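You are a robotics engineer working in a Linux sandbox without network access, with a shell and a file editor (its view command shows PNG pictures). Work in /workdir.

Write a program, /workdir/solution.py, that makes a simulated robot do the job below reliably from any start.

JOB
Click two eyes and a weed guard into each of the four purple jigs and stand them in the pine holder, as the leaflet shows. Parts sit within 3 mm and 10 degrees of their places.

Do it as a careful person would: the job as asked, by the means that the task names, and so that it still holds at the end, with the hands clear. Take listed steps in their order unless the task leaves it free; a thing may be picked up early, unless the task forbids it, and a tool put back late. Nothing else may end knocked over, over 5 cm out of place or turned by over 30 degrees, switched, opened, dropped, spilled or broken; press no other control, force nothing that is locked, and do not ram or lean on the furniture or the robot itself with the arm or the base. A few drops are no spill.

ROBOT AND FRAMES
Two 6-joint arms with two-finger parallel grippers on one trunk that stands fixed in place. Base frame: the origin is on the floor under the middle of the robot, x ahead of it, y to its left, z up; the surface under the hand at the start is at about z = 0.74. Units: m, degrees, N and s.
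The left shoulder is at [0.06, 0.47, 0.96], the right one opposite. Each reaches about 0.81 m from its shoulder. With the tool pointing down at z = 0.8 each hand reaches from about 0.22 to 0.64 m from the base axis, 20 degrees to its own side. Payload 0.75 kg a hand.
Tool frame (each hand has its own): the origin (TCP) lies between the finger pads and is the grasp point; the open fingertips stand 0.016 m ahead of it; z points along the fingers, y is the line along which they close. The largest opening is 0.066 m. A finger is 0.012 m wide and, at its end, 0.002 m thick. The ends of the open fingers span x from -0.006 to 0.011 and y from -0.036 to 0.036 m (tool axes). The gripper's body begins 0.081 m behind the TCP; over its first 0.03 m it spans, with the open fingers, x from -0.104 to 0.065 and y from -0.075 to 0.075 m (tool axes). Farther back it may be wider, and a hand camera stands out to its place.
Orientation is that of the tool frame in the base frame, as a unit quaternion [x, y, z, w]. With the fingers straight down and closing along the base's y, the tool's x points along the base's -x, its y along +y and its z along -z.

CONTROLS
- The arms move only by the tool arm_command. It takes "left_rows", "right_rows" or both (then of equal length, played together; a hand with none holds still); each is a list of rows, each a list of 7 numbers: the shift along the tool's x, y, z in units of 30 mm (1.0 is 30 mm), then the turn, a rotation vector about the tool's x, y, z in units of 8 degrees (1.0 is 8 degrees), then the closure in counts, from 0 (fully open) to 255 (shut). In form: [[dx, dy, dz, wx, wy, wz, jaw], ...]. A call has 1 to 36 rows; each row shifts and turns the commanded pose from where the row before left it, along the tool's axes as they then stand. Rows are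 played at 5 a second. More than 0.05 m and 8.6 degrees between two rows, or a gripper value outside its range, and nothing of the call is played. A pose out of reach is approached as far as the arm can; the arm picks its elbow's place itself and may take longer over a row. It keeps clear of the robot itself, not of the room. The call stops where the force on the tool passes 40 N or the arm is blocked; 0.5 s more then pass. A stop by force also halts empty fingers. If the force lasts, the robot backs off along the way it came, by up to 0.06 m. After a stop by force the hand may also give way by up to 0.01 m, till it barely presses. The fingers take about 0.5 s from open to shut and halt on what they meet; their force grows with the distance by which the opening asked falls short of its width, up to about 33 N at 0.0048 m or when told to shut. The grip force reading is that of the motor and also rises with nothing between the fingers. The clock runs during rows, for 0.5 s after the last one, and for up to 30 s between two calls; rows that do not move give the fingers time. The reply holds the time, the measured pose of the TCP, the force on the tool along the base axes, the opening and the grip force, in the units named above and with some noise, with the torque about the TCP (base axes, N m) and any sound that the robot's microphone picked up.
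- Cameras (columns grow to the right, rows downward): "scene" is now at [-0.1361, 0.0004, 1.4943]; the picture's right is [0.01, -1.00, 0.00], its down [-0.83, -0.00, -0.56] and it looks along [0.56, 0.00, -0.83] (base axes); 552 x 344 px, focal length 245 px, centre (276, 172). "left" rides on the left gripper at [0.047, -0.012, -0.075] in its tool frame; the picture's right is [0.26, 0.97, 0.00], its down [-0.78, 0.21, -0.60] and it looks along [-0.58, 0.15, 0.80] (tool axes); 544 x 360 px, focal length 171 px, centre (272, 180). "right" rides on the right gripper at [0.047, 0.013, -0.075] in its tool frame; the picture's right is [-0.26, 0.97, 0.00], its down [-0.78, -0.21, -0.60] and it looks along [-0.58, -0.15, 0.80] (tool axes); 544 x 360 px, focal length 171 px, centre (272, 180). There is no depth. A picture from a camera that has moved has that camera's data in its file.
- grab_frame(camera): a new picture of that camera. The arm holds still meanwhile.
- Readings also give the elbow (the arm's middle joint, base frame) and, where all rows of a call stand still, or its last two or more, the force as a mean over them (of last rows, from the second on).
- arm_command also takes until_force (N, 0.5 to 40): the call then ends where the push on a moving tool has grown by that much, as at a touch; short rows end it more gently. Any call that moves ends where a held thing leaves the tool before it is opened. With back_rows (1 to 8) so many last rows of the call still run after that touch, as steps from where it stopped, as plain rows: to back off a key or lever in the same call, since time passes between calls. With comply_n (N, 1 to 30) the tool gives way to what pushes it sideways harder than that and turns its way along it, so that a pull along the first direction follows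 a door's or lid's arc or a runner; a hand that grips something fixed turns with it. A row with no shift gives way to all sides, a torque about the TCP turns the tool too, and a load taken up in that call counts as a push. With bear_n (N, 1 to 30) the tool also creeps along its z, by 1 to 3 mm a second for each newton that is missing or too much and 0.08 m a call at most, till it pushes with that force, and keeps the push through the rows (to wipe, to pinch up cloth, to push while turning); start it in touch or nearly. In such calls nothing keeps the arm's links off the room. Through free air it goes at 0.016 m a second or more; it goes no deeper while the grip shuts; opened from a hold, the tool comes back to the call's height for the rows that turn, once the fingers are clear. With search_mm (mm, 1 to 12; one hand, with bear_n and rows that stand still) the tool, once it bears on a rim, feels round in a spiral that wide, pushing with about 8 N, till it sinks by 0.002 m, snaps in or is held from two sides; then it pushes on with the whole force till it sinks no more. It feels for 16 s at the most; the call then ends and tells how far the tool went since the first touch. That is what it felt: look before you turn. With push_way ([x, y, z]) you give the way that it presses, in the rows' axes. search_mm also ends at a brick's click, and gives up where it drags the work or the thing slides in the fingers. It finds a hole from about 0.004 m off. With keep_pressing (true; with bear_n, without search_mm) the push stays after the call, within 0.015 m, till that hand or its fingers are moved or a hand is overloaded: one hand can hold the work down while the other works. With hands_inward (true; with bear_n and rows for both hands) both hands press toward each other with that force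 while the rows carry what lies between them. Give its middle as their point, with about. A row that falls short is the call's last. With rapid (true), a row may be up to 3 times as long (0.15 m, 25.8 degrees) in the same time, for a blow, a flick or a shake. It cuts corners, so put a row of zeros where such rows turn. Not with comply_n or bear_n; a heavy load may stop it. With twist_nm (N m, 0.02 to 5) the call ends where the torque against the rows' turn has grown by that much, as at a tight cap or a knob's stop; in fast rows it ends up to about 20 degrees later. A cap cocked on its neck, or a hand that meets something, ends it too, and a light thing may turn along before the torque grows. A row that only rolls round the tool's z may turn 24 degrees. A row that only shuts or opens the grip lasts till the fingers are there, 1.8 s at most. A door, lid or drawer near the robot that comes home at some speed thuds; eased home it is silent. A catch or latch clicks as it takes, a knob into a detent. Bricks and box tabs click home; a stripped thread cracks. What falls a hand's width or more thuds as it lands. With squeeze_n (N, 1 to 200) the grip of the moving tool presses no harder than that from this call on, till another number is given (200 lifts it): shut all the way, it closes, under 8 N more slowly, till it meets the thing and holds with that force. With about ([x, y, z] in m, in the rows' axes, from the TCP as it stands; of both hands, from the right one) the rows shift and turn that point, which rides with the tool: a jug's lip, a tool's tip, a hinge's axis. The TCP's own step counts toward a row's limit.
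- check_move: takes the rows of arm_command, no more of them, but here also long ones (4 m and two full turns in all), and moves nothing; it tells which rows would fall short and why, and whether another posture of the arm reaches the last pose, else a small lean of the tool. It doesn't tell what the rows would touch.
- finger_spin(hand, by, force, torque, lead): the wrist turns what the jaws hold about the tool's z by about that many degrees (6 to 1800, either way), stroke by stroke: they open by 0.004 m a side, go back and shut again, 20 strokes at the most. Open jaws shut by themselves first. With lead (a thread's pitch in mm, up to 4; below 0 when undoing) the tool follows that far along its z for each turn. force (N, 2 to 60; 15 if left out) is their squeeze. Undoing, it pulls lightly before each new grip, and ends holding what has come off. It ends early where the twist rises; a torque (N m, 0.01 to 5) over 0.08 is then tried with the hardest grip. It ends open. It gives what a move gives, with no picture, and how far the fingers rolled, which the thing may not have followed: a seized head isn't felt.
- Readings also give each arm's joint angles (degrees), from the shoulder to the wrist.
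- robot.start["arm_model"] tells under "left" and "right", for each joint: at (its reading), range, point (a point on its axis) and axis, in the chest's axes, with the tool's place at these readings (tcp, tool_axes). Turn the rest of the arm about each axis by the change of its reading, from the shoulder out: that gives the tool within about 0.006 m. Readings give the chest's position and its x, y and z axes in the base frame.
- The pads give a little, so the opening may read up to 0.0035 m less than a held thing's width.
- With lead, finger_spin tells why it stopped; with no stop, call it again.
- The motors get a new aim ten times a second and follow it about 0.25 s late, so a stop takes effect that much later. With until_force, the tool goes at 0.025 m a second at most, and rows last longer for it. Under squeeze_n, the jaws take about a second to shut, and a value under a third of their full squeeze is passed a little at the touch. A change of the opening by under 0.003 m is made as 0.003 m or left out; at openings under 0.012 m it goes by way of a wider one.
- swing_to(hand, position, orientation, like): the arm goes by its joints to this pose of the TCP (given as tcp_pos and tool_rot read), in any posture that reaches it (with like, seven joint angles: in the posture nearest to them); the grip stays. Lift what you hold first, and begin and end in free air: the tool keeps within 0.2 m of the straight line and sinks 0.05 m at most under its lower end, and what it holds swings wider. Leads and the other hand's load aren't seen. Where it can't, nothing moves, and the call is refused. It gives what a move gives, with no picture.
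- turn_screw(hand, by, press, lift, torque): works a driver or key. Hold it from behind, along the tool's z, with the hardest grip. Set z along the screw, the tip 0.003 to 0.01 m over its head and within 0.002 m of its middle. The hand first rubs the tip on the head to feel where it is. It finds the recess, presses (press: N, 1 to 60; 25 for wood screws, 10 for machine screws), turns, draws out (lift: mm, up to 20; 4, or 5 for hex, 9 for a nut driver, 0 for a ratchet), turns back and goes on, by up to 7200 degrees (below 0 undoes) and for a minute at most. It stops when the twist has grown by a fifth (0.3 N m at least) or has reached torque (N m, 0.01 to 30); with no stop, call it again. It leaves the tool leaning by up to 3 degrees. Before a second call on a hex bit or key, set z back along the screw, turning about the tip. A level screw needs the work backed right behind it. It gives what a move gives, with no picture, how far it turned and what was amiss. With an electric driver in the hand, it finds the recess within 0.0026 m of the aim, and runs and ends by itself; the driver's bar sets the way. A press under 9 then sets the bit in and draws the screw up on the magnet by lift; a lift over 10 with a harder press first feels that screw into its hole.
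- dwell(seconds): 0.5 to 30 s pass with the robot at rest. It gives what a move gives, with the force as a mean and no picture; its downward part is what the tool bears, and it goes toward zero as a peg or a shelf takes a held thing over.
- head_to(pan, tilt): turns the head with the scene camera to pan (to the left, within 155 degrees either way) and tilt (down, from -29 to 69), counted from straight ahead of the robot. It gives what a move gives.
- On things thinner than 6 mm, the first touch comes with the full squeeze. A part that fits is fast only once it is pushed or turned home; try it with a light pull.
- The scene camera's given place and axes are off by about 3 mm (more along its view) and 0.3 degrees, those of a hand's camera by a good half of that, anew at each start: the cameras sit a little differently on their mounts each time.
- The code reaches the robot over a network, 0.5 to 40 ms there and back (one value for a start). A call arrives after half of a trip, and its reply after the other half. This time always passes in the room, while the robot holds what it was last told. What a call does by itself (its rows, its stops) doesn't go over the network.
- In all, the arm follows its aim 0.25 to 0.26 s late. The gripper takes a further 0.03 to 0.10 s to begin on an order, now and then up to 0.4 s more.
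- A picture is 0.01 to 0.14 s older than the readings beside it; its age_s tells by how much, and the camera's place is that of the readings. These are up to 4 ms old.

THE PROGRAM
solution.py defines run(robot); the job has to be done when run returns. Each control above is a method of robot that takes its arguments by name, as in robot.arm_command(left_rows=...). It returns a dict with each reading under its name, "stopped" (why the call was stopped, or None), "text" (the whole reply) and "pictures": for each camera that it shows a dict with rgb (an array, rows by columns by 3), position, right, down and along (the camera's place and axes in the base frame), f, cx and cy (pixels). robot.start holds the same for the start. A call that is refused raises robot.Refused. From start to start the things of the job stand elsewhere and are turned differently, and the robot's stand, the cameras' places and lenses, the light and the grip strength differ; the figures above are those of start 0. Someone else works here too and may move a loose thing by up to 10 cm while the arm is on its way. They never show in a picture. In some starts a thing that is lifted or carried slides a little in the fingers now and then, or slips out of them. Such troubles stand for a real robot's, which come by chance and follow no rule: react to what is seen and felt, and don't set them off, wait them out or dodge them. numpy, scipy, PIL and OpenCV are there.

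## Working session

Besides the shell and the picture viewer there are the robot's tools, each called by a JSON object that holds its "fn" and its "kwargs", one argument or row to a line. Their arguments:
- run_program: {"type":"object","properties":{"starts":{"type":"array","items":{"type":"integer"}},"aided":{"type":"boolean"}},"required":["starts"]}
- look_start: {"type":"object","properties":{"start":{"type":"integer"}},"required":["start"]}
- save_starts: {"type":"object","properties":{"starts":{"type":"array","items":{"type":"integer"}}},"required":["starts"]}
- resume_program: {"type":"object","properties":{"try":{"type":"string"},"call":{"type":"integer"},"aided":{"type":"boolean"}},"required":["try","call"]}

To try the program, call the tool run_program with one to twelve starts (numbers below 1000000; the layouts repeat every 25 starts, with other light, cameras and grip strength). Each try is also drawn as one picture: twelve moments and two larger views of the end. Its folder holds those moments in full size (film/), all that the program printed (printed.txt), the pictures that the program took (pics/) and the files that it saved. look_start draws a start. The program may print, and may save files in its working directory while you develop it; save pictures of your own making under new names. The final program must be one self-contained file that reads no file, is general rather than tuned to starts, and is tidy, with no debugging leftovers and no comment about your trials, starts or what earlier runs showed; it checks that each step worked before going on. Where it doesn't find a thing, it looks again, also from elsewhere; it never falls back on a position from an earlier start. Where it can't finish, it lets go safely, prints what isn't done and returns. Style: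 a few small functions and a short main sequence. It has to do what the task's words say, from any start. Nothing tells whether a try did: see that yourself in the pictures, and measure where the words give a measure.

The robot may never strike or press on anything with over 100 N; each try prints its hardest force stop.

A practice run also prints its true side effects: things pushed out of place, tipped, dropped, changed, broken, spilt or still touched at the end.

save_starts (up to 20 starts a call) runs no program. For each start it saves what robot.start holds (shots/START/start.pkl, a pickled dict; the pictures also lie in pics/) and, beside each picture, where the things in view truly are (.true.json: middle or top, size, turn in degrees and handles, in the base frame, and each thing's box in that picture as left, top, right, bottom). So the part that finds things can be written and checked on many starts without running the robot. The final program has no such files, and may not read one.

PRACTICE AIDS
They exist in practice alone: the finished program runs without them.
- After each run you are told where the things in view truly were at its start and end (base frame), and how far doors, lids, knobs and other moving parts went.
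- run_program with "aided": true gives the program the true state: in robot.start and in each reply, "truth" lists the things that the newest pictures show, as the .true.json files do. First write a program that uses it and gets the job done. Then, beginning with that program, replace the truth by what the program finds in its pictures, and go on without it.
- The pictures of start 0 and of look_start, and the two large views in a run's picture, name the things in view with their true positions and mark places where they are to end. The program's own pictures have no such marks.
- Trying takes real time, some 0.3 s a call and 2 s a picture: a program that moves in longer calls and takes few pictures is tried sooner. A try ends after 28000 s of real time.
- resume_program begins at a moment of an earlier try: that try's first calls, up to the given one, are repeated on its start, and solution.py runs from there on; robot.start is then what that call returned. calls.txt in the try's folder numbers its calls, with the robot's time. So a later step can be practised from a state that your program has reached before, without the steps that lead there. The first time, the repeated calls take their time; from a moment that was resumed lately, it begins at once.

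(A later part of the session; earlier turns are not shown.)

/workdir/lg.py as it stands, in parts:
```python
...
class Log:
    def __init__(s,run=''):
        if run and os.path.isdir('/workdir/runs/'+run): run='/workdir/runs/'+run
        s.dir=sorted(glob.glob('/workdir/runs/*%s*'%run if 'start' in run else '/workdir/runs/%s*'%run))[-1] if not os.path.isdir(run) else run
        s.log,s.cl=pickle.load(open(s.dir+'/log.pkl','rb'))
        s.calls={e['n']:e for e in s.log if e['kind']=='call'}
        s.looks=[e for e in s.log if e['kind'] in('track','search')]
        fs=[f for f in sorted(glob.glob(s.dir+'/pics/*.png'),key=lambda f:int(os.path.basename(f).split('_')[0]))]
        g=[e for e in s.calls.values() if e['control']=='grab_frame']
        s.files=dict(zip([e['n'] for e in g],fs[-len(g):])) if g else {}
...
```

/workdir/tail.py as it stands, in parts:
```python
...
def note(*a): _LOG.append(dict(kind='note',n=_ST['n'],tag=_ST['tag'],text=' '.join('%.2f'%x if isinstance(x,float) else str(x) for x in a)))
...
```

{"fn": "run_program", "kwargs": {
  "starts": [500,502,505,506,508,510,513,516,518,520,521,524]
}}

```text
start 500: the program ran to its end; ended at 1907 s after 1423 calls; force stops 0; side effects: none; picture: runs/043_start500/film.png
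truly, at the start (base frame, m): pine jig holder middle [0.471, -0.002, 0.756], turned -11.0 degrees; musky jig middle [0.408, 0.306, 0.764], turned -68.0 degrees; musky jig middle [0.45, 0.317, 0.764], turned -73.0 degrees; musky jig middle [0.495, 0.339, 0.764], turned -66.0 degrees; musky jig middle [0.537, 0.349, 0.764], turned -71.0 degrees; stem eye middle [0.425, -0.233, 0.763], turned -78.0 degrees; stem eye middle [0.479, -0.221, 0.763], turned -78.0 degrees; stem eye middle [0.434, -0.272, 0.763], turned -78.0 degrees; stem eye middle [0.442, -0.311, 0.763], turned -78.0 degrees; stem eye middle [0.496, -0.3, 0.763], turned -78.0 degrees; long weed guard middle [0.565, -0.287, 0.785], turned -78.0 degrees; stem eye middle [0.451, -0.35, 0.763], turned -78.0 degrees; stem eye middle [0.505, -0.339, 0.763], turned -78.0 degrees; long weed guard middle [0.574, -0.33, 0.785], turned -78.0 degrees; eye and guard board middle [0.502, -0.278, 0.752], turned -78.0 degrees
truly, at the end (base frame, m): pine jig holder middle [0.471, -0.002, 0.756], turned -11.0 degrees; musky jig middle [0.505, -0.004, 0.779], turned 78.0 degrees; musky jig middle [0.575, -0.016, 0.779], turned 78.0 degrees; musky jig middle [0.369, 0.022, 0.779], turned 78.0 degrees; musky jig middle [0.438, 0.011, 0.779], turned 80.0 degrees; stem eye middle [0.489, -0.035, 0.771], turned 78.0 degrees; long weed guard middle [0.504, -0.008, 0.795], turned 51.0 degrees; stem eye middle [0.559, -0.048, 0.771], turned 78.0 degrees; long weed guard middle [0.574, -0.021, 0.795], turned 63.0 degrees; stem eye middle [0.371, -0.013, 0.771], turned 79.0 degrees; long weed guard middle [0.368, 0.018, 0.795], turned 58.0 degrees; stem eye middle [0.423, -0.021, 0.771], turned 80.0 degrees; stem eye middle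 [0.441, -0.025, 0.771], turned 80.0 degrees; long weed guard middle [0.437, 0.006, 0.795], turned 62.0 degrees; jig board middle [0.464, 0.328, 0.747], turned -70.0 degrees; eye and guard board middle [0.499, -0.283, 0.752], turned -78.0 degrees
All four jigs stand in the holder with their eyes and guards.

start 502: the program ran to its end; ended at 1962 s after 1400 calls; force stops 0; side effects: none; picture: runs/043_start502/film.png
truly, at the start (base frame, m): pine jig holder middle [0.433, 0.147, 0.756], turned -179.0 degrees; musky jig middle [0.361, 0.357, 0.764], turned -52.0 degrees; musky jig middle [0.399, 0.379, 0.764], turned -57.0 degrees; musky jig middle [0.436, 0.412, 0.764], turned -50.0 degrees; musky jig middle [0.474, 0.434, 0.764], turned -55.0 degrees; stem eye middle [0.37, -0.121, 0.763], turned -95.0 degrees; stem eye middle [0.425, -0.126, 0.763], turned -95.0 degrees; long weed guard middle [0.495, -0.126, 0.785], turned -95.0 degrees; stem eye middle [0.366, -0.16, 0.763], turned -95.0 degrees; stem eye middle [0.421, -0.166, 0.763], turned -95.0 degrees; long weed guard middle [0.491, -0.17, 0.785], turned -95.0 degrees; stem eye middle [0.363, -0.2, 0.763], turned -95.0 degrees; stem eye middle [0.417, -0.205, 0.763], turned -95.0 degrees; long weed guard middle [0.487, -0.214, 0.785], turned -95.0 degrees; stem eye middle [0.359, -0.24, 0.763], turned -95.0 degrees; long weed guard middle [0.483, -0.258, 0.785], turned -95.0 degrees
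truly, at the end (base frame, m): pine jig holder middle [0.433, 0.147, 0.756], turned -179.0 degrees; musky jig middle [0.538, 0.143, 0.779], turned -87.0 degrees; musky jig middle [0.469, 0.142, 0.779], turned -89.0 degrees; musky jig middle [0.33, 0.139, 0.779], turned -89.0 degrees; musky jig middle [0.398, 0.141, 0.779], turned -88.0 degrees; stem eye middle [0.477, 0.176, 0.771], turned -89.0 degrees; stem eye middle [0.459, 0.176, 0.771], turned -89.0 degrees; long weed guard middle [0.469, 0.146, 0.795], turned -155.0 degrees; stem eye middle [0.546, 0.177, 0.771], turned -87.0 degrees; stem eye middle [0.528, 0.176, 0.771], turned -87.0 degrees; long weed guard middle [0.538, 0.147, 0.795], turned -131.0 degrees; stem eye middle [0.338, 0.174, 0.771], turned -89.0 degrees; stem eye middle [0.32, 0.173, 0.771], turned -89.0 degrees; long weed guard middle [0.329, 0.144, 0.795], turned -134.0 degrees; stem eye middle [0.406, 0.175, 0.771], turned -88.0 degrees; stem eye middle [0.388, 0.175, 0.771], turned -88.0 degrees
All four jigs stand in the holder with their eyes and guards.

start 505: the program ran to its end; ended at 1955 s after 1475 calls; force stops 0; side effects: none; picture: runs/043_start505/film.png
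truly, at the start (base frame, m): pine jig holder middle [0.582, 0.08, 0.756], turned -169.0 degrees; musky jig middle [0.534, 0.373, 0.764], turned -67.0 degrees; musky jig middle [0.576, 0.384, 0.764], turned -72.0 degrees; musky jig middle [0.621, 0.407, 0.764], turned -65.0 degrees; musky jig middle [0.663, 0.417, 0.764], turned -70.0 degrees; long weed guard middle [0.636, -0.223, 0.785], turned -75.0 degrees; towel tray middle [0.585, -0.657, 0.751], turned -90.0 degrees
truly, at the end (base frame, m): pine jig holder middle [0.582, 0.08, 0.756], turned -169.0 degrees; musky jig middle [0.686, 0.093, 0.779], turned -80.0 degrees; musky jig middle [0.618, 0.08, 0.779], turned -78.0 degrees; musky jig middle [0.549, 0.065, 0.779], turned -78.0 degrees; musky jig middle [0.482, 0.052, 0.779], turned -78.0 degrees; stem eye middle [0.672, 0.125, 0.771], turned -80.0 degrees; long weed guard middle [0.686, 0.097, 0.795], turned -146.0 degrees; stem eye middle [0.603, 0.112, 0.771], turned -78.0 degrees; long weed guard middle [0.618, 0.084, 0.795], turned -144.0 degrees; stem eye middle [0.533, 0.097, 0.771], turned -78.0 degrees; long weed guard middle [0.548, 0.07, 0.795], turned -143.0 degrees; stem eye middle [0.466, 0.083, 0.771], turned -78.0 degrees; long weed guard middle [0.481, 0.056, 0.795], turned -127.0 degrees; jig board middle [0.59, 0.396, 0.747], turned -69.0 degrees; towel tray middle [0.585, -0.657, 0.751], turned -90.0 degrees; eye and guard board middle [0.561, -0.178, 0.752], turned -75.0 degrees
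All four jigs stand in the holder with their eyes and guards.

start 506: the program ran to its end; ended at 1847 s after 1306 calls; force stops 0; side effects: none; picture: runs/043_start506/film.png
truly, at the start (base frame, m): pine jig holder middle [0.611, 0.048, 0.756], turned 77.0 degrees; musky jig middle [0.473, 0.377, 0.764], turned -112.0 degrees; musky jig middle [0.51, 0.355, 0.764], turned -117.0 degrees; musky jig middle [0.558, 0.339, 0.764], turned -110.0 degrees; musky jig middle [0.595, 0.317, 0.764], turned -115.0 degrees; stem eye middle [0.466, -0.233, 0.763], turned -84.0 degrees; stem eye middle [0.521, -0.228, 0.763], turned -84.0 degrees; long weed guard middle [0.59, -0.215, 0.785], turned -84.0 degrees; stem eye middle [0.471, -0.273, 0.763], turned -84.0 degrees; stem eye middle [0.525, -0.268, 0.763], turned -84.0 degrees; long weed guard middle [0.595, -0.258, 0.785], turned -84.0 degrees; stem eye middle [0.475, -0.313, 0.763], turned -84.0 degrees; stem eye middle [0.529, -0.307, 0.763], turned -84.0 degrees; long weed guard middle [0.599, -0.302, 0.785], turned -84.0 degrees; stem eye middle [0.479, -0.353, 0.763], turned -84.0 degrees; stem eye middle [0.534, -0.347, 0.763], turned -84.0 degrees
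truly, at the end (base frame, m): pine jig holder middle [0.611, 0.048, 0.756], turned 77.0 degrees; musky jig middle [0.598, 0.014, 0.779], turned 168.0 degrees; musky jig middle [0.613, 0.083, 0.779], turned 168.0 degrees; musky jig middle [0.63, 0.15, 0.779], turned 166.0 degrees; musky jig middle [0.581, -0.053, 0.779], turned 166.0 degrees; stem eye middle [0.629, -0.002, 0.771], turned 168.0 degrees; stem eye middle [0.633, 0.015, 0.771], turned 168.0 degrees; long weed guard middle [0.602, 0.013, 0.795], turned 120.0 degrees; stem eye middle [0.644, 0.067, 0.771], turned 168.0 degrees; long weed guard middle [0.617, 0.082, 0.795], turned 129.0 degrees; stem eye middle [0.612, -0.069, 0.771], turned 167.0 degrees; long weed guard middle [0.585, -0.054, 0.795], turned 154.0 degrees; jig board middle [0.528, 0.353, 0.747], turned -114.0 degrees; eye and guard board middle [0.54, -0.287, 0.752], turned -84.0 degrees; towel tray middle [0.535, -0.707, 0.751], turned -90.0 degrees
A step failed: the hand does not get to its mark
A step failed: the hand does not get to its mark
All four jigs stand in the holder with their eyes and guards.

start 508: the program ran to its end; ended at 1737 s after 1186 calls; force stops 0; side effects: none; picture: runs/043_start508/film.png
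truly, at the start (base frame, m): pine jig holder middle [0.536, 0.112, 0.756], turned 78.0 degrees; musky jig middle [0.374, 0.438, 0.764], turned -99.0 degrees; musky jig middle [0.416, 0.425, 0.764], turned -104.0 degrees; musky jig middle [0.466, 0.42, 0.764], turned -97.0 degrees; musky jig middle [0.507, 0.407, 0.764], turned -102.0 degrees; stem eye middle [0.374, -0.122, 0.763], turned -87.0 degrees; stem eye middle [0.429, -0.12, 0.763], turned -87.0 degrees; long weed guard middle [0.498, -0.11, 0.785], turned -87.0 degrees; stem eye middle [0.376, -0.162, 0.763], turned -87.0 degrees; stem eye middle [0.431, -0.159, 0.763], turned -87.0 degrees; long weed guard middle [0.5, -0.154, 0.785], turned -87.0 degrees; stem eye middle [0.378, -0.202, 0.763], turned -87.0 degrees; stem eye middle [0.433, -0.199, 0.763], turned -87.0 degrees; long weed guard middle [0.503, -0.198, 0.785], turned -87.0 degrees; stem eye middle [0.38, -0.242, 0.763], turned -87.0 degrees; stem eye middle [0.435, -0.239, 0.763], turned -87.0 degrees
truly, at the end (base frame, m): pine jig holder middle [0.536, 0.112, 0.756], turned 78.0 degrees; musky jig middle [0.538, 0.148, 0.779], turned 167.0 degrees; musky jig middle [0.506, 0.012, 0.779], turned 167.0 degrees; musky jig middle [0.551, 0.216, 0.779], turned 168.0 degrees; musky jig middle [0.523, 0.08, 0.779], turned 168.0 degrees; stem eye middle [0.569, 0.131, 0.771], turned 167.0 degrees; stem eye middle [0.573, 0.149, 0.771], turned 167.0 degrees; long weed guard middle [0.542, 0.147, 0.795], turned 102.0 degrees; stem eye middle [0.542, 0.013, 0.771], turned 167.0 degrees; long weed guard middle [0.511, 0.01, 0.795], turned 121.0 degrees; stem eye middle [0.582, 0.2, 0.771], turned 168.0 degrees; stem eye middle [0.559, 0.081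, 0.771], turned 168.0 degrees; long weed guard middle [0.528, 0.079, 0.795], turned 86.0 degrees; jig board middle [0.434, 0.427, 0.747], turned -101.0 degrees; towel tray middle [0.485, -0.607, 0.751], turned -90.0 degrees; eye and guard board middle [0.437, -0.183, 0.752], turned -88.0 degrees
All four jigs stand in the holder with their eyes and guards.

start 510: the program ran to its end; ended at 1942 s after 1458 calls; force stops 0; side effects: none; picture: runs/043_start510/film.png
truly, at the start (base frame, m): pine jig holder middle [0.526, 0.011, 0.756], turned 126.0 degrees; musky jig middle [0.51, 0.395, 0.764], turned -88.0 degrees; musky jig middle [0.553, 0.391, 0.764], turned -93.0 degrees; musky jig middle [0.603, 0.396, 0.764], turned -86.0 degrees; musky jig middle [0.646, 0.392, 0.764], turned -91.0 degrees; stem eye middle [0.435, -0.203, 0.763], turned -92.0 degrees; stem eye middle [0.49, -0.206, 0.763], turned -92.0 degrees; long weed guard middle [0.56, -0.202, 0.785], turned -92.0 degrees; stem eye middle [0.433, -0.243, 0.763], turned -92.0 degrees; stem eye middle [0.488, -0.246, 0.763], turned -92.0 degrees; long weed guard middle [0.558, -0.246, 0.785], turned -92.0 degrees; stem eye middle [0.432, -0.283, 0.763], turned -92.0 degrees; stem eye middle [0.487, -0.286, 0.763], turned -92.0 degrees; long weed guard middle [0.557, -0.29, 0.785], turned -92.0 degrees; stem eye middle [0.43, -0.323, 0.763], turned -92.0 degrees; stem eye middle [0.485, -0.325, 0.763], turned -92.0 degrees
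truly, at the end (base frame, m): pine jig holder middle [0.526, 0.011, 0.756], turned 126.0 degrees; musky jig middle [0.583, -0.078, 0.779], turned -144.0 degrees; musky jig middle [0.54, -0.022, 0.779], turned -144.0 degrees; musky jig middle [0.501, 0.036, 0.779], turned -144.0 degrees; musky jig middle [0.458, 0.093, 0.779], turned -143.0 degrees; long weed guard middle [0.586, -0.075, 0.795], turned 168.0 degrees; long weed guard middle [0.544, -0.019, 0.795], turned 171.0 degrees; stem eye middle [0.523, 0.063, 0.771], turned -144.0 degrees; long weed guard middle [0.505, 0.038, 0.795], turned 172.0 degrees; stem eye middle [0.48, 0.121, 0.771], turned -143.0 degrees; long weed guard middle [0.462, 0.096, 0.795], turned -159.0 degrees; jig board middle [0.57, 0.396, 0.747], turned -90.0 degrees; eye and guard board middle [0.497, -0.268, 0.752], turned -92.0 degrees; towel tray middle [0.535, -0.707, 0.751], turned -90.0 degrees
All four jigs stand in the holder with their eyes and guards.

start 513: the program ran to its end; ended at 1822 s after 1308 calls; force stops 0; side effects: none; picture: runs/043_start513/film.png
truly, at the start (base frame, m): pine jig holder middle [0.52, 0.021, 0.756], turned 150.0 degrees; musky jig middle [0.476, 0.337, 0.764], turned -79.0 degrees; musky jig middle [0.519, 0.338, 0.764], turned -84.0 degrees; musky jig middle [0.568, 0.351, 0.764], turned -77.0 degrees; musky jig middle [0.611, 0.352, 0.764], turned -82.0 degrees; stem eye middle [0.421, -0.202, 0.763], turned -83.0 degrees; stem eye middle [0.475, -0.196, 0.763], turned -83.0 degrees; long weed guard middle [0.544, -0.182, 0.785], turned -83.0 degrees; stem eye middle [0.426, -0.242, 0.763], turned -83.0 degrees; stem eye middle [0.48, -0.236, 0.763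], turned -83.0 degrees; long weed guard middle [0.549, -0.225, 0.785], turned -83.0 degrees; stem eye middle [0.43, -0.282, 0.763], turned -83.0 degrees; stem eye middle [0.485, -0.275, 0.763], turned -83.0 degrees; long weed guard middle [0.555, -0.269, 0.785], turned -83.0 degrees; stem eye middle [0.435, -0.321, 0.763], turned -83.0 degrees; long weed guard middle [0.56, -0.313, 0.785], turned -83.0 degrees
truly, at the end (base frame, m): pine jig holder middle [0.52, 0.021, 0.756], turned 150.0 degrees; musky jig middle [0.608, -0.036, 0.779], turned -119.0 degrees; musky jig middle [0.547, -0.002, 0.779], turned -119.0 degrees; musky jig middle [0.487, 0.032, 0.779], turned -119.0 degrees; musky jig middle [0.426, 0.069, 0.779], turned -120.0 degrees; stem eye middle [0.556, 0.032, 0.771], turned -119.0 degrees; stem eye middle [0.496, 0.067, 0.771], turned -119.0 degrees; long weed guard middle [0.49, 0.036, 0.795], turned -135.0 degrees; stem eye middle [0.451, 0.094, 0.771], turned -120.0 degrees; stem eye middle [0.435, 0.103, 0.771], turned 60.0 degrees; long weed guard middle [0.428, 0.073, 0.795], turned -134.0 degrees; jig board middle [0.536, 0.347, 0.747], turned -81.0 degrees; eye and guard board middle [0.494, -0.253, 0.752], turned -83.0 degrees; towel tray middle [0.535, -0.707, 0.751], turned -90.0 degrees
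All four jigs stand in the holder with their eyes and guards.

start 516: the program ran to its end; ended at 1687 s after 1157 calls; force stops 0; side effects: none; picture: runs/043_start516/film.png
truly, at the start (base frame, m): pine jig holder middle [0.384, 0.069, 0.756], turned -58.0 degrees; musky jig middle [0.327, 0.377, 0.764], turned -83.0 degrees; musky jig middle [0.37, 0.376, 0.764], turned -88.0 degrees; musky jig middle [0.42, 0.385, 0.764], turned -81.0 degrees; musky jig middle [0.463, 0.384, 0.764], turned -86.0 degrees; stem eye middle [0.311, -0.174, 0.763], turned -94.0 degrees; stem eye middle [0.366, -0.178, 0.763], turned -94.0 degrees; long weed guard middle [0.436, -0.176, 0.785], turned -94.0 degrees; stem eye middle [0.364, -0.218, 0.763], turned -94.0 degrees; long weed guard middle [0.433, -0.22, 0.785], turned -94.0 degrees; long weed guard middle [0.431, -0.264, 0.785], turned -94.0 degrees; long weed guard middle [0.428, -0.308, 0.785], turned -94.0 degrees; eye and guard board middle [0.372, -0.238, 0.752], turned -94.0 degrees; jig leaflet middle [0.673, 0.044, 0.873], turned -104.0 degrees; jig board middle [0.387, 0.383, 0.747], turned -85.0 degrees; towel tray middle [0.385, -0.657, 0.751], turned -90.0 degrees
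truly, at the end (base frame, m): pine jig holder middle [0.384, 0.069, 0.756], turned -58.0 degrees; musky jig middle [0.444, -0.018, 0.779], turned 30.0 degrees; musky jig middle [0.371, 0.101, 0.779], turned 32.0 degrees; musky jig middle [0.408, 0.042, 0.779], turned 32.0 degrees; musky jig middle [0.334, 0.161, 0.779], turned 32.0 degrees; stem eye middle [0.41, -0.028, 0.771], turned 31.0 degrees; long weed guard middle [0.44, -0.021, 0.795], turned -19.0 degrees; stem eye middle [0.337, 0.091, 0.771], turned 32.0 degrees; long weed guard middle [0.367, 0.099, 0.795], turned -11.0 degrees; stem eye middle [0.374, 0.031, 0.771], turned 32.0 degrees; long weed guard middle [0.404, 0.039, 0.795], turned 15.0 degrees; stem eye middle [0.3, 0.151, 0.771], turned 32.0 degrees; long weed guard middle [0.33, 0.159, 0.795], turned 16.0 degrees; jig board middle [0.387, 0.383, 0.747], turned -85.0 degrees; towel tray middle [0.385, -0.657, 0.751], turned -90.0 degrees; eye and guard board middle [0.371, -0.242, 0.752], turned -94.0 degrees
All four jigs stand in the holder with their eyes and guards.

start 518: the program ran to its end; ended at 1648 s after 1156 calls; force stops 0; side effects: none; picture: runs/043_start518/film.png
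truly, at the start (base frame, m): pine jig holder middle [0.522, 0.027, 0.756], turned -159.0 degrees; musky jig middle [0.48, 0.359, 0.764], turned -100.0 degrees; musky jig middle [0.522, 0.345, 0.764], turned -105.0 degrees; musky jig middle [0.571, 0.34, 0.764], turned -98.0 degrees; musky jig middle [0.613, 0.326, 0.764], turned -103.0 degrees; stem eye middle [0.462, -0.256, 0.763], turned -62.0 degrees; long weed guard middle [0.59, -0.23, 0.785], turned -62.0 degrees; long weed guard middle [0.611, -0.269, 0.785], turned -62.0 degrees; long weed guard middle [0.632, -0.307, 0.785], turned -62.0 degrees; eye and guard board middle [0.548, -0.278, 0.752], turned -62.0 degrees
truly, at the end (base frame, m): pine jig holder middle [0.522, 0.027, 0.756], turned -159.0 degrees; musky jig middle [0.623, 0.056, 0.779], turned -70.0 degrees; musky jig middle [0.492, 0.008, 0.779], turned -69.0 degrees; musky jig middle [0.556, 0.033, 0.779], turned -70.0 degrees; musky jig middle [0.426, -0.017, 0.779], turned -70.0 degrees; long weed guard middle [0.621, 0.06, 0.795], turned -167.0 degrees; stem eye middle [0.488, 0.043, 0.771], turned -69.0 degrees; stem eye middle [0.472, 0.037, 0.771], turned -69.0 degrees; long weed guard middle [0.491, 0.012, 0.795], turned -153.0 degrees; stem eye middle [0.553, 0.069, 0.771], turned -70.0 degrees; stem eye middle [0.536, 0.062, 0.771], turned -70.0 degrees; long weed guard middle [0.555, 0.038, 0.795], turned -155.0 degrees; stem eye middle [0.423, 0.018, 0.771], turned -70.0 degrees; long weed guard middle [0.425, -0.013, 0.795], turned -155.0 degrees; jig board middle [0.54, 0.347, 0.747], turned -102.0 degrees; eye and guard board middle [0.549, -0.277, 0.752], turned -62.0 degrees
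All four jigs stand in the holder with their eyes and guards.

start 520: the program ran to its end; ended at 1764 s after 1243 calls; force stops 0; side effects: none; picture: runs/043_start520/film.png
truly, at the start (base frame, m): pine jig holder middle [0.495, 0.13, 0.756], turned 171.0 degrees; musky jig middle [0.378, 0.354, 0.764], turned -88.0 degrees; musky jig middle [0.421, 0.349, 0.764], turned -93.0 degrees; musky jig middle [0.471, 0.355, 0.764], turned -86.0 degrees; musky jig middle [0.515, 0.35, 0.764], turned -91.0 degrees; stem eye middle [0.41, -0.166, 0.763], turned -87.0 degrees; stem eye middle [0.465, -0.163, 0.763], turned -87.0 degrees; long weed guard middle [0.535, -0.154, 0.785], turned -87.0 degrees; stem eye middle [0.467, -0.203, 0.763], turned -87.0 degrees; long weed guard middle [0.539, -0.242, 0.785], turned -87.0 degrees; long weed guard middle [0.541, -0.286, 0.785], turned -87.0 degrees; jig board middle [0.439, 0.355, 0.747], turned -90.0 degrees; eye and guard board middle [0.478, -0.223, 0.752], turned -87.0 degrees; jig leaflet middle [0.785, 0.037, 0.873], turned -96.0 degrees
truly, at the end (base frame, m): pine jig holder middle [0.495, 0.13, 0.756], turned 171.0 degrees; musky jig middle [0.459, 0.128, 0.779], turned -100.0 degrees; musky jig middle [0.597, 0.109, 0.779], turned -99.0 degrees; musky jig middle [0.527, 0.118, 0.779], turned -99.0 degrees; musky jig middle [0.389, 0.14, 0.779], turned -99.0 degrees; stem eye middle [0.593, 0.144, 0.771], turned -99.0 degrees; long weed guard middle [0.598, 0.113, 0.795], turned -111.0 degrees; stem eye middle [0.473, 0.16, 0.771], turned -100.0 degrees; stem eye middle [0.455, 0.164, 0.771], turned -100.0 degrees; long weed guard middle [0.459, 0.133, 0.795], turned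 -111.0 degrees; stem eye middle [0.523, 0.153, 0.771], turned -99.0 degrees; long weed guard middle [0.528, 0.122, 0.795], turned -143.0 degrees; stem eye middle [0.404, 0.172, 0.771], turned -99.0 degrees; stem eye middle [0.386, 0.175, 0.771], turned -99.0 degrees; long weed guard middle [0.39, 0.144, 0.795], turned -143.0 degrees; jig board middle [0.439, 0.355, 0.747], turned -90.0 degrees
All four jigs stand in the holder with their eyes and guards.

start 521: the program ran to its end; ended at 1817 s after 1251 calls; force stops 0; side effects: none; picture: runs/043_start521/film.png
truly, at the start (base frame, m): pine jig holder middle [0.534, 0.051, 0.756], turned -23.0 degrees; musky jig middle [0.488, 0.387, 0.764], turned -107.0 degrees; musky jig middle [0.527, 0.369, 0.764], turned -112.0 degrees; musky jig middle [0.576, 0.358, 0.764], turned -105.0 degrees; musky jig middle [0.615, 0.339, 0.764], turned -110.0 degrees; stem eye middle [0.481, -0.138, 0.763], turned -95.0 degrees; long weed guard middle [0.607, -0.142, 0.785], turned -95.0 degrees; stem eye middle [0.478, -0.178, 0.763], turned -95.0 degrees; long weed guard middle [0.603, -0.186, 0.785], turned -95.0 degrees; stem eye middle [0.475, -0.218, 0.763], turned -95.0 degrees; long weed guard middle [0.6, -0.229, 0.785], turned -95.0 degrees; stem eye middle [0.472, -0.257, 0.763], turned -95.0 degrees; long weed guard middle [0.596, -0.273, 0.785], turned -95.0 degrees; eye and guard board middle [0.542, -0.203, 0.752], turned -95.0 degrees
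truly, at the end (base frame, m): pine jig holder middle [0.534, 0.051, 0.756], turned -23.0 degrees; musky jig middle [0.633, 0.015, 0.779], turned 67.0 degrees; musky jig middle [0.505, 0.071, 0.779], turned 66.0 degrees; musky jig middle [0.568, 0.044, 0.779], turned 66.0 degrees; musky jig middle [0.44, 0.098, 0.779], turned 67.0 degrees; stem eye middle [0.612, -0.013, 0.771], turned -113.0 degrees; long weed guard middle [0.632, 0.011, 0.795], turned 52.0 degrees; stem eye middle [0.483, 0.043, 0.771], turned 66.0 degrees; long weed guard middle [0.503, 0.067, 0.795], turned 0.0 degrees; stem eye middle [0.545, 0.016, 0.771], turned 66.0 degrees; long weed guard middle [0.566, 0.04, 0.795], turned 23.0 degrees; stem eye middle [0.418, 0.07, 0.771], turned 67.0 degrees; long weed guard middle [0.438, 0.094, 0.795], turned 39.0 degrees; jig board middle [0.545, 0.369, 0.747], turned -109.0 degrees; towel tray middle [0.535, -0.657, 0.751], turned -90.0 degrees; eye and guard board middle [0.54, -0.206, 0.752], turned -95.0 degrees
All four jigs stand in the holder with their eyes and guards.

start 524: the program ran to its end; ended at 1867 s after 1385 calls; force stops 0; side effects: none; picture: runs/043_start524/film.png
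truly, at the start (base frame, m): pine jig holder middle [0.532, 0.054, 0.756], turned -151.0 degrees; musky jig middle [0.429, 0.321, 0.764], turned -80.0 degrees; musky jig middle [0.472, 0.322, 0.764], turned -85.0 degrees; musky jig middle [0.521, 0.334, 0.764], turned -78.0 degrees; musky jig middle [0.564, 0.335, 0.764], turned -83.0 degrees; stem eye middle [0.436, -0.232, 0.763], turned -113.0 degrees; stem eye middle [0.421, -0.269, 0.763], turned -113.0 degrees; eye and guard board middle [0.504, -0.239, 0.752], turned -113.0 degrees
truly, at the end (base frame, m): pine jig holder middle [0.532, 0.054, 0.756], turned -151.0 degrees; musky jig middle [0.628, 0.099, 0.779], turned -60.0 degrees; musky jig middle [0.566, 0.066, 0.779], turned -61.0 degrees; musky jig middle [0.443, -0.003, 0.779], turned -61.0 degrees; musky jig middle [0.506, 0.031, 0.779], turned -61.0 degrees; long weed guard middle [0.625, 0.103, 0.795], turned -128.0 degrees; stem eye middle [0.541, 0.091, 0.771], turned -61.0 degrees; long weed guard middle [0.564, 0.07, 0.795], turned -128.0 degrees; stem eye middle [0.435, 0.031, 0.771], turned -61.0 degrees; long weed guard middle [0.441, 0.001, 0.795], turned -110.0 degrees; stem eye middle [0.481, 0.057, 0.771], turned -61.0 degrees; long weed guard middle [0.503, 0.035, 0.795], turned -111.0 degrees; jig board middle [0.488, 0.33, 0.747], turned -82.0 degrees; eye and guard board middle [0.506, -0.237, 0.752], turned -113.0 degrees; towel tray middle [0.535, -0.707, 0.751], turned -90.0 degrees
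All four jigs stand in the holder with their eyes and guards.
```

```bash
cd /workdir; ls runs/043_start500 runs/043_start500/film; ls runs/043_start500/pics | tail -8; grep -c "note(" solution.py; cat > /tmp/endsheet2.py <<'EOF'
import sys,glob,os,cv2,numpy as np
rows=[];scenes=[]
for d in sorted(glob.glob('/workdir/runs/%s_start*'%sys.argv[1])):
    fs=sorted(glob.glob(d+'/pics/*.png'),key=lambda f:int(os.path.basename(f).split('_')[0]))
    sc=[i for i,f in enumerate(fs) if 'scene' in f]+[len(fs)]
    pick=[fs[j] for a,b in zip(sc,sc[1:]) if b-a==3 and a>3 for j in (a+1,a+2)]
    print(d[-3:],len(fs),'pictures;',len(pick),'closing views')
    tiles=[]
    for f in pick[-8:]:
        im=cv2.imread(f); b,g,r=np.moveaxis(im.astype(np.float32)+10,2,0)
        m=cv2.GaussianBlur((((b+0.3*r)/g)>1.75).astype(np.float32),(0,0),7)
        yy,xx=np.mgrid[:360,:544]; m*=np.exp(-((xx-272)**2+(yy-150)**2)/2/70**2)
        y,x=np.unravel_index(m.argmax(),m.shape); x0=int(np.clip(x-55,0,434)); y0=int(np.clip(y-55,0,250))
        t=cv2.resize(im[y0:y0+110,x0:x0+110],None,fx=2,fy=2,interpolation=cv2.INTER_CUBIC); cv2.putText(t,d[-3:],(2,12),0,0.45,(0,255,255),1); tiles.append(t)
    rows.append(np.hstack(tiles+[np.zeros((220,220,3),np.uint8)]*(8-len(tiles))))
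    t=cv2.imread(d+'/film.png')[600:,:640].copy(); cv2.putText(t,d[-3:],(4,20),0,0.7,(0,255,255),2); scenes.append(t[:300])
for k in range(0,len(rows),6): cv2.imwrite('/workdir/pics/end%d.png'%(k//6),np.vstack(rows[k:k+6]))
cv2.imwrite('/workdir/pics/end2.png',np.vstack([np.hstack(scenes[k:k+3]) for k in range(0,12,3)]))
EOF
python /tmp/endsheet2.py 043
cat > /tmp/meas.py <<'EOF'
import numpy as np
D={500:((.471,-.002,-11),[(.505,-.004,78),(.575,-.016,78),(.369,.022,78),(.438,.011,80)]),
502:((.433,.147,-179),[(.538,.143,-87),(.469,.142,-89),(.33,.139,-89),(.398,.141,-88)]),
505:((.582,.08,-169),[(.686,.093,-80),(.618,.08,-78),(.549,.065,-78),(.482,.052,-78)]),
506:((.611,.048,77),[(.598,.014,168),(.613,.083,168),(.63,.15,166),(.581,-.053,166)]),
508:((.536,.112,78),[(.538,.148,167),(.506,.012,167),(.551,.216,168),(.523,.08,168)]),
510:((.526,.011,126),[(.583,-.078,-144),(.54,-.022,-144),(.501,.036,-144),(.458,.093,-143)]),
513:((.52,.021,150),[(.608,-.036,-119),(.547,-.002,-119),(.487,.032,-119),(.426,.069,-120)]),
516:((.384,.069,-58),[(.444,-.018,30),(.371,.101,32),(.408,.042,32),(.334,.161,32)]),
518:((.522,.027,-159),[(.623,.056,-70),(.492,.008,-69),(.556,.033,-70),(.426,-.017,-70)]),
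520:((.495,.13,171),[(.459,.128,-100),(.597,.109,-99),(.527,.118,-99),(.389,.14,-99)]),
521:((.534,.051,-23),[(.633,.015,67),(.505,.071,66),(.568,.044,66),(.44,.098,67)]),
524:((.532,.054,-151),[(.628,.099,-60),(.566,.066,-61),(.443,-.003,-61),(.506,.031,-61)])}
A=[]
for s,((x,y,a),js) in D.items():
    c,n=np.cos(np.radians(a)),np.sin(np.radians(a))
    for u,v,b in js:
        p=np.array([c*(u-x)+n*(v-y),-n*(u-x)+c*(v-y)])*1e3
        A.append([s,p[0]-(np.round(p[0]/70-.5)+.5)*70,p[1],(b-a-90+180)%360-180])
A=np.array(A); print('across',A[:,1].min().round(1),A[:,1].max().round(1),'along',A[:,2].min().round(1),np.median(A[:,2]).round(1),A[:,2].max().round(1),'turn',A[:,3].min(),A[:,3].max())
print('largest distance from the median place, mm:',np.hypot(A[:,1],A[:,2]-np.median(A[:,2])).max().round(1))
EOF
python /tmp/meas.py
```

```text
runs/043_start500:
calls.txt
film
film.png
pics
printed.txt
solution.py

runs/043_start500/film:
00_0s.png
01_69s.png
02_118s.png
03_239s.png
04_376s.png
05_607s.png
06_752s.png
07_971s.png
08_1204s.png
09_1516s.png
10_1777s.png
11_1907s.png
990_right.json
990_right.png
993_right.json
993_right.png
996_right.json
996_right.png
998_right.json
998_right.png
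0
500 474 pictures; 8 closing views
502 455 pictures; 8 closing views
505 490 pictures; 8 closing views
506 430 pictures; 8 closing views
508 400 pictures; 8 closing views
510 475 pictures; 8 closing views
513 424 pictures; 8 closing views
516 384 pictures; 8 closing views
518 377 pictures; 8 closing views
520 412 pictures; 8 closing views
521 412 pictures; 8 closing views
524 447 pictures; 8 closing views
across -1.9 1.5 along 4.1 6.4 9.1 turn -2.0 2.0
largest distance from the median place, mm: 2.7
```

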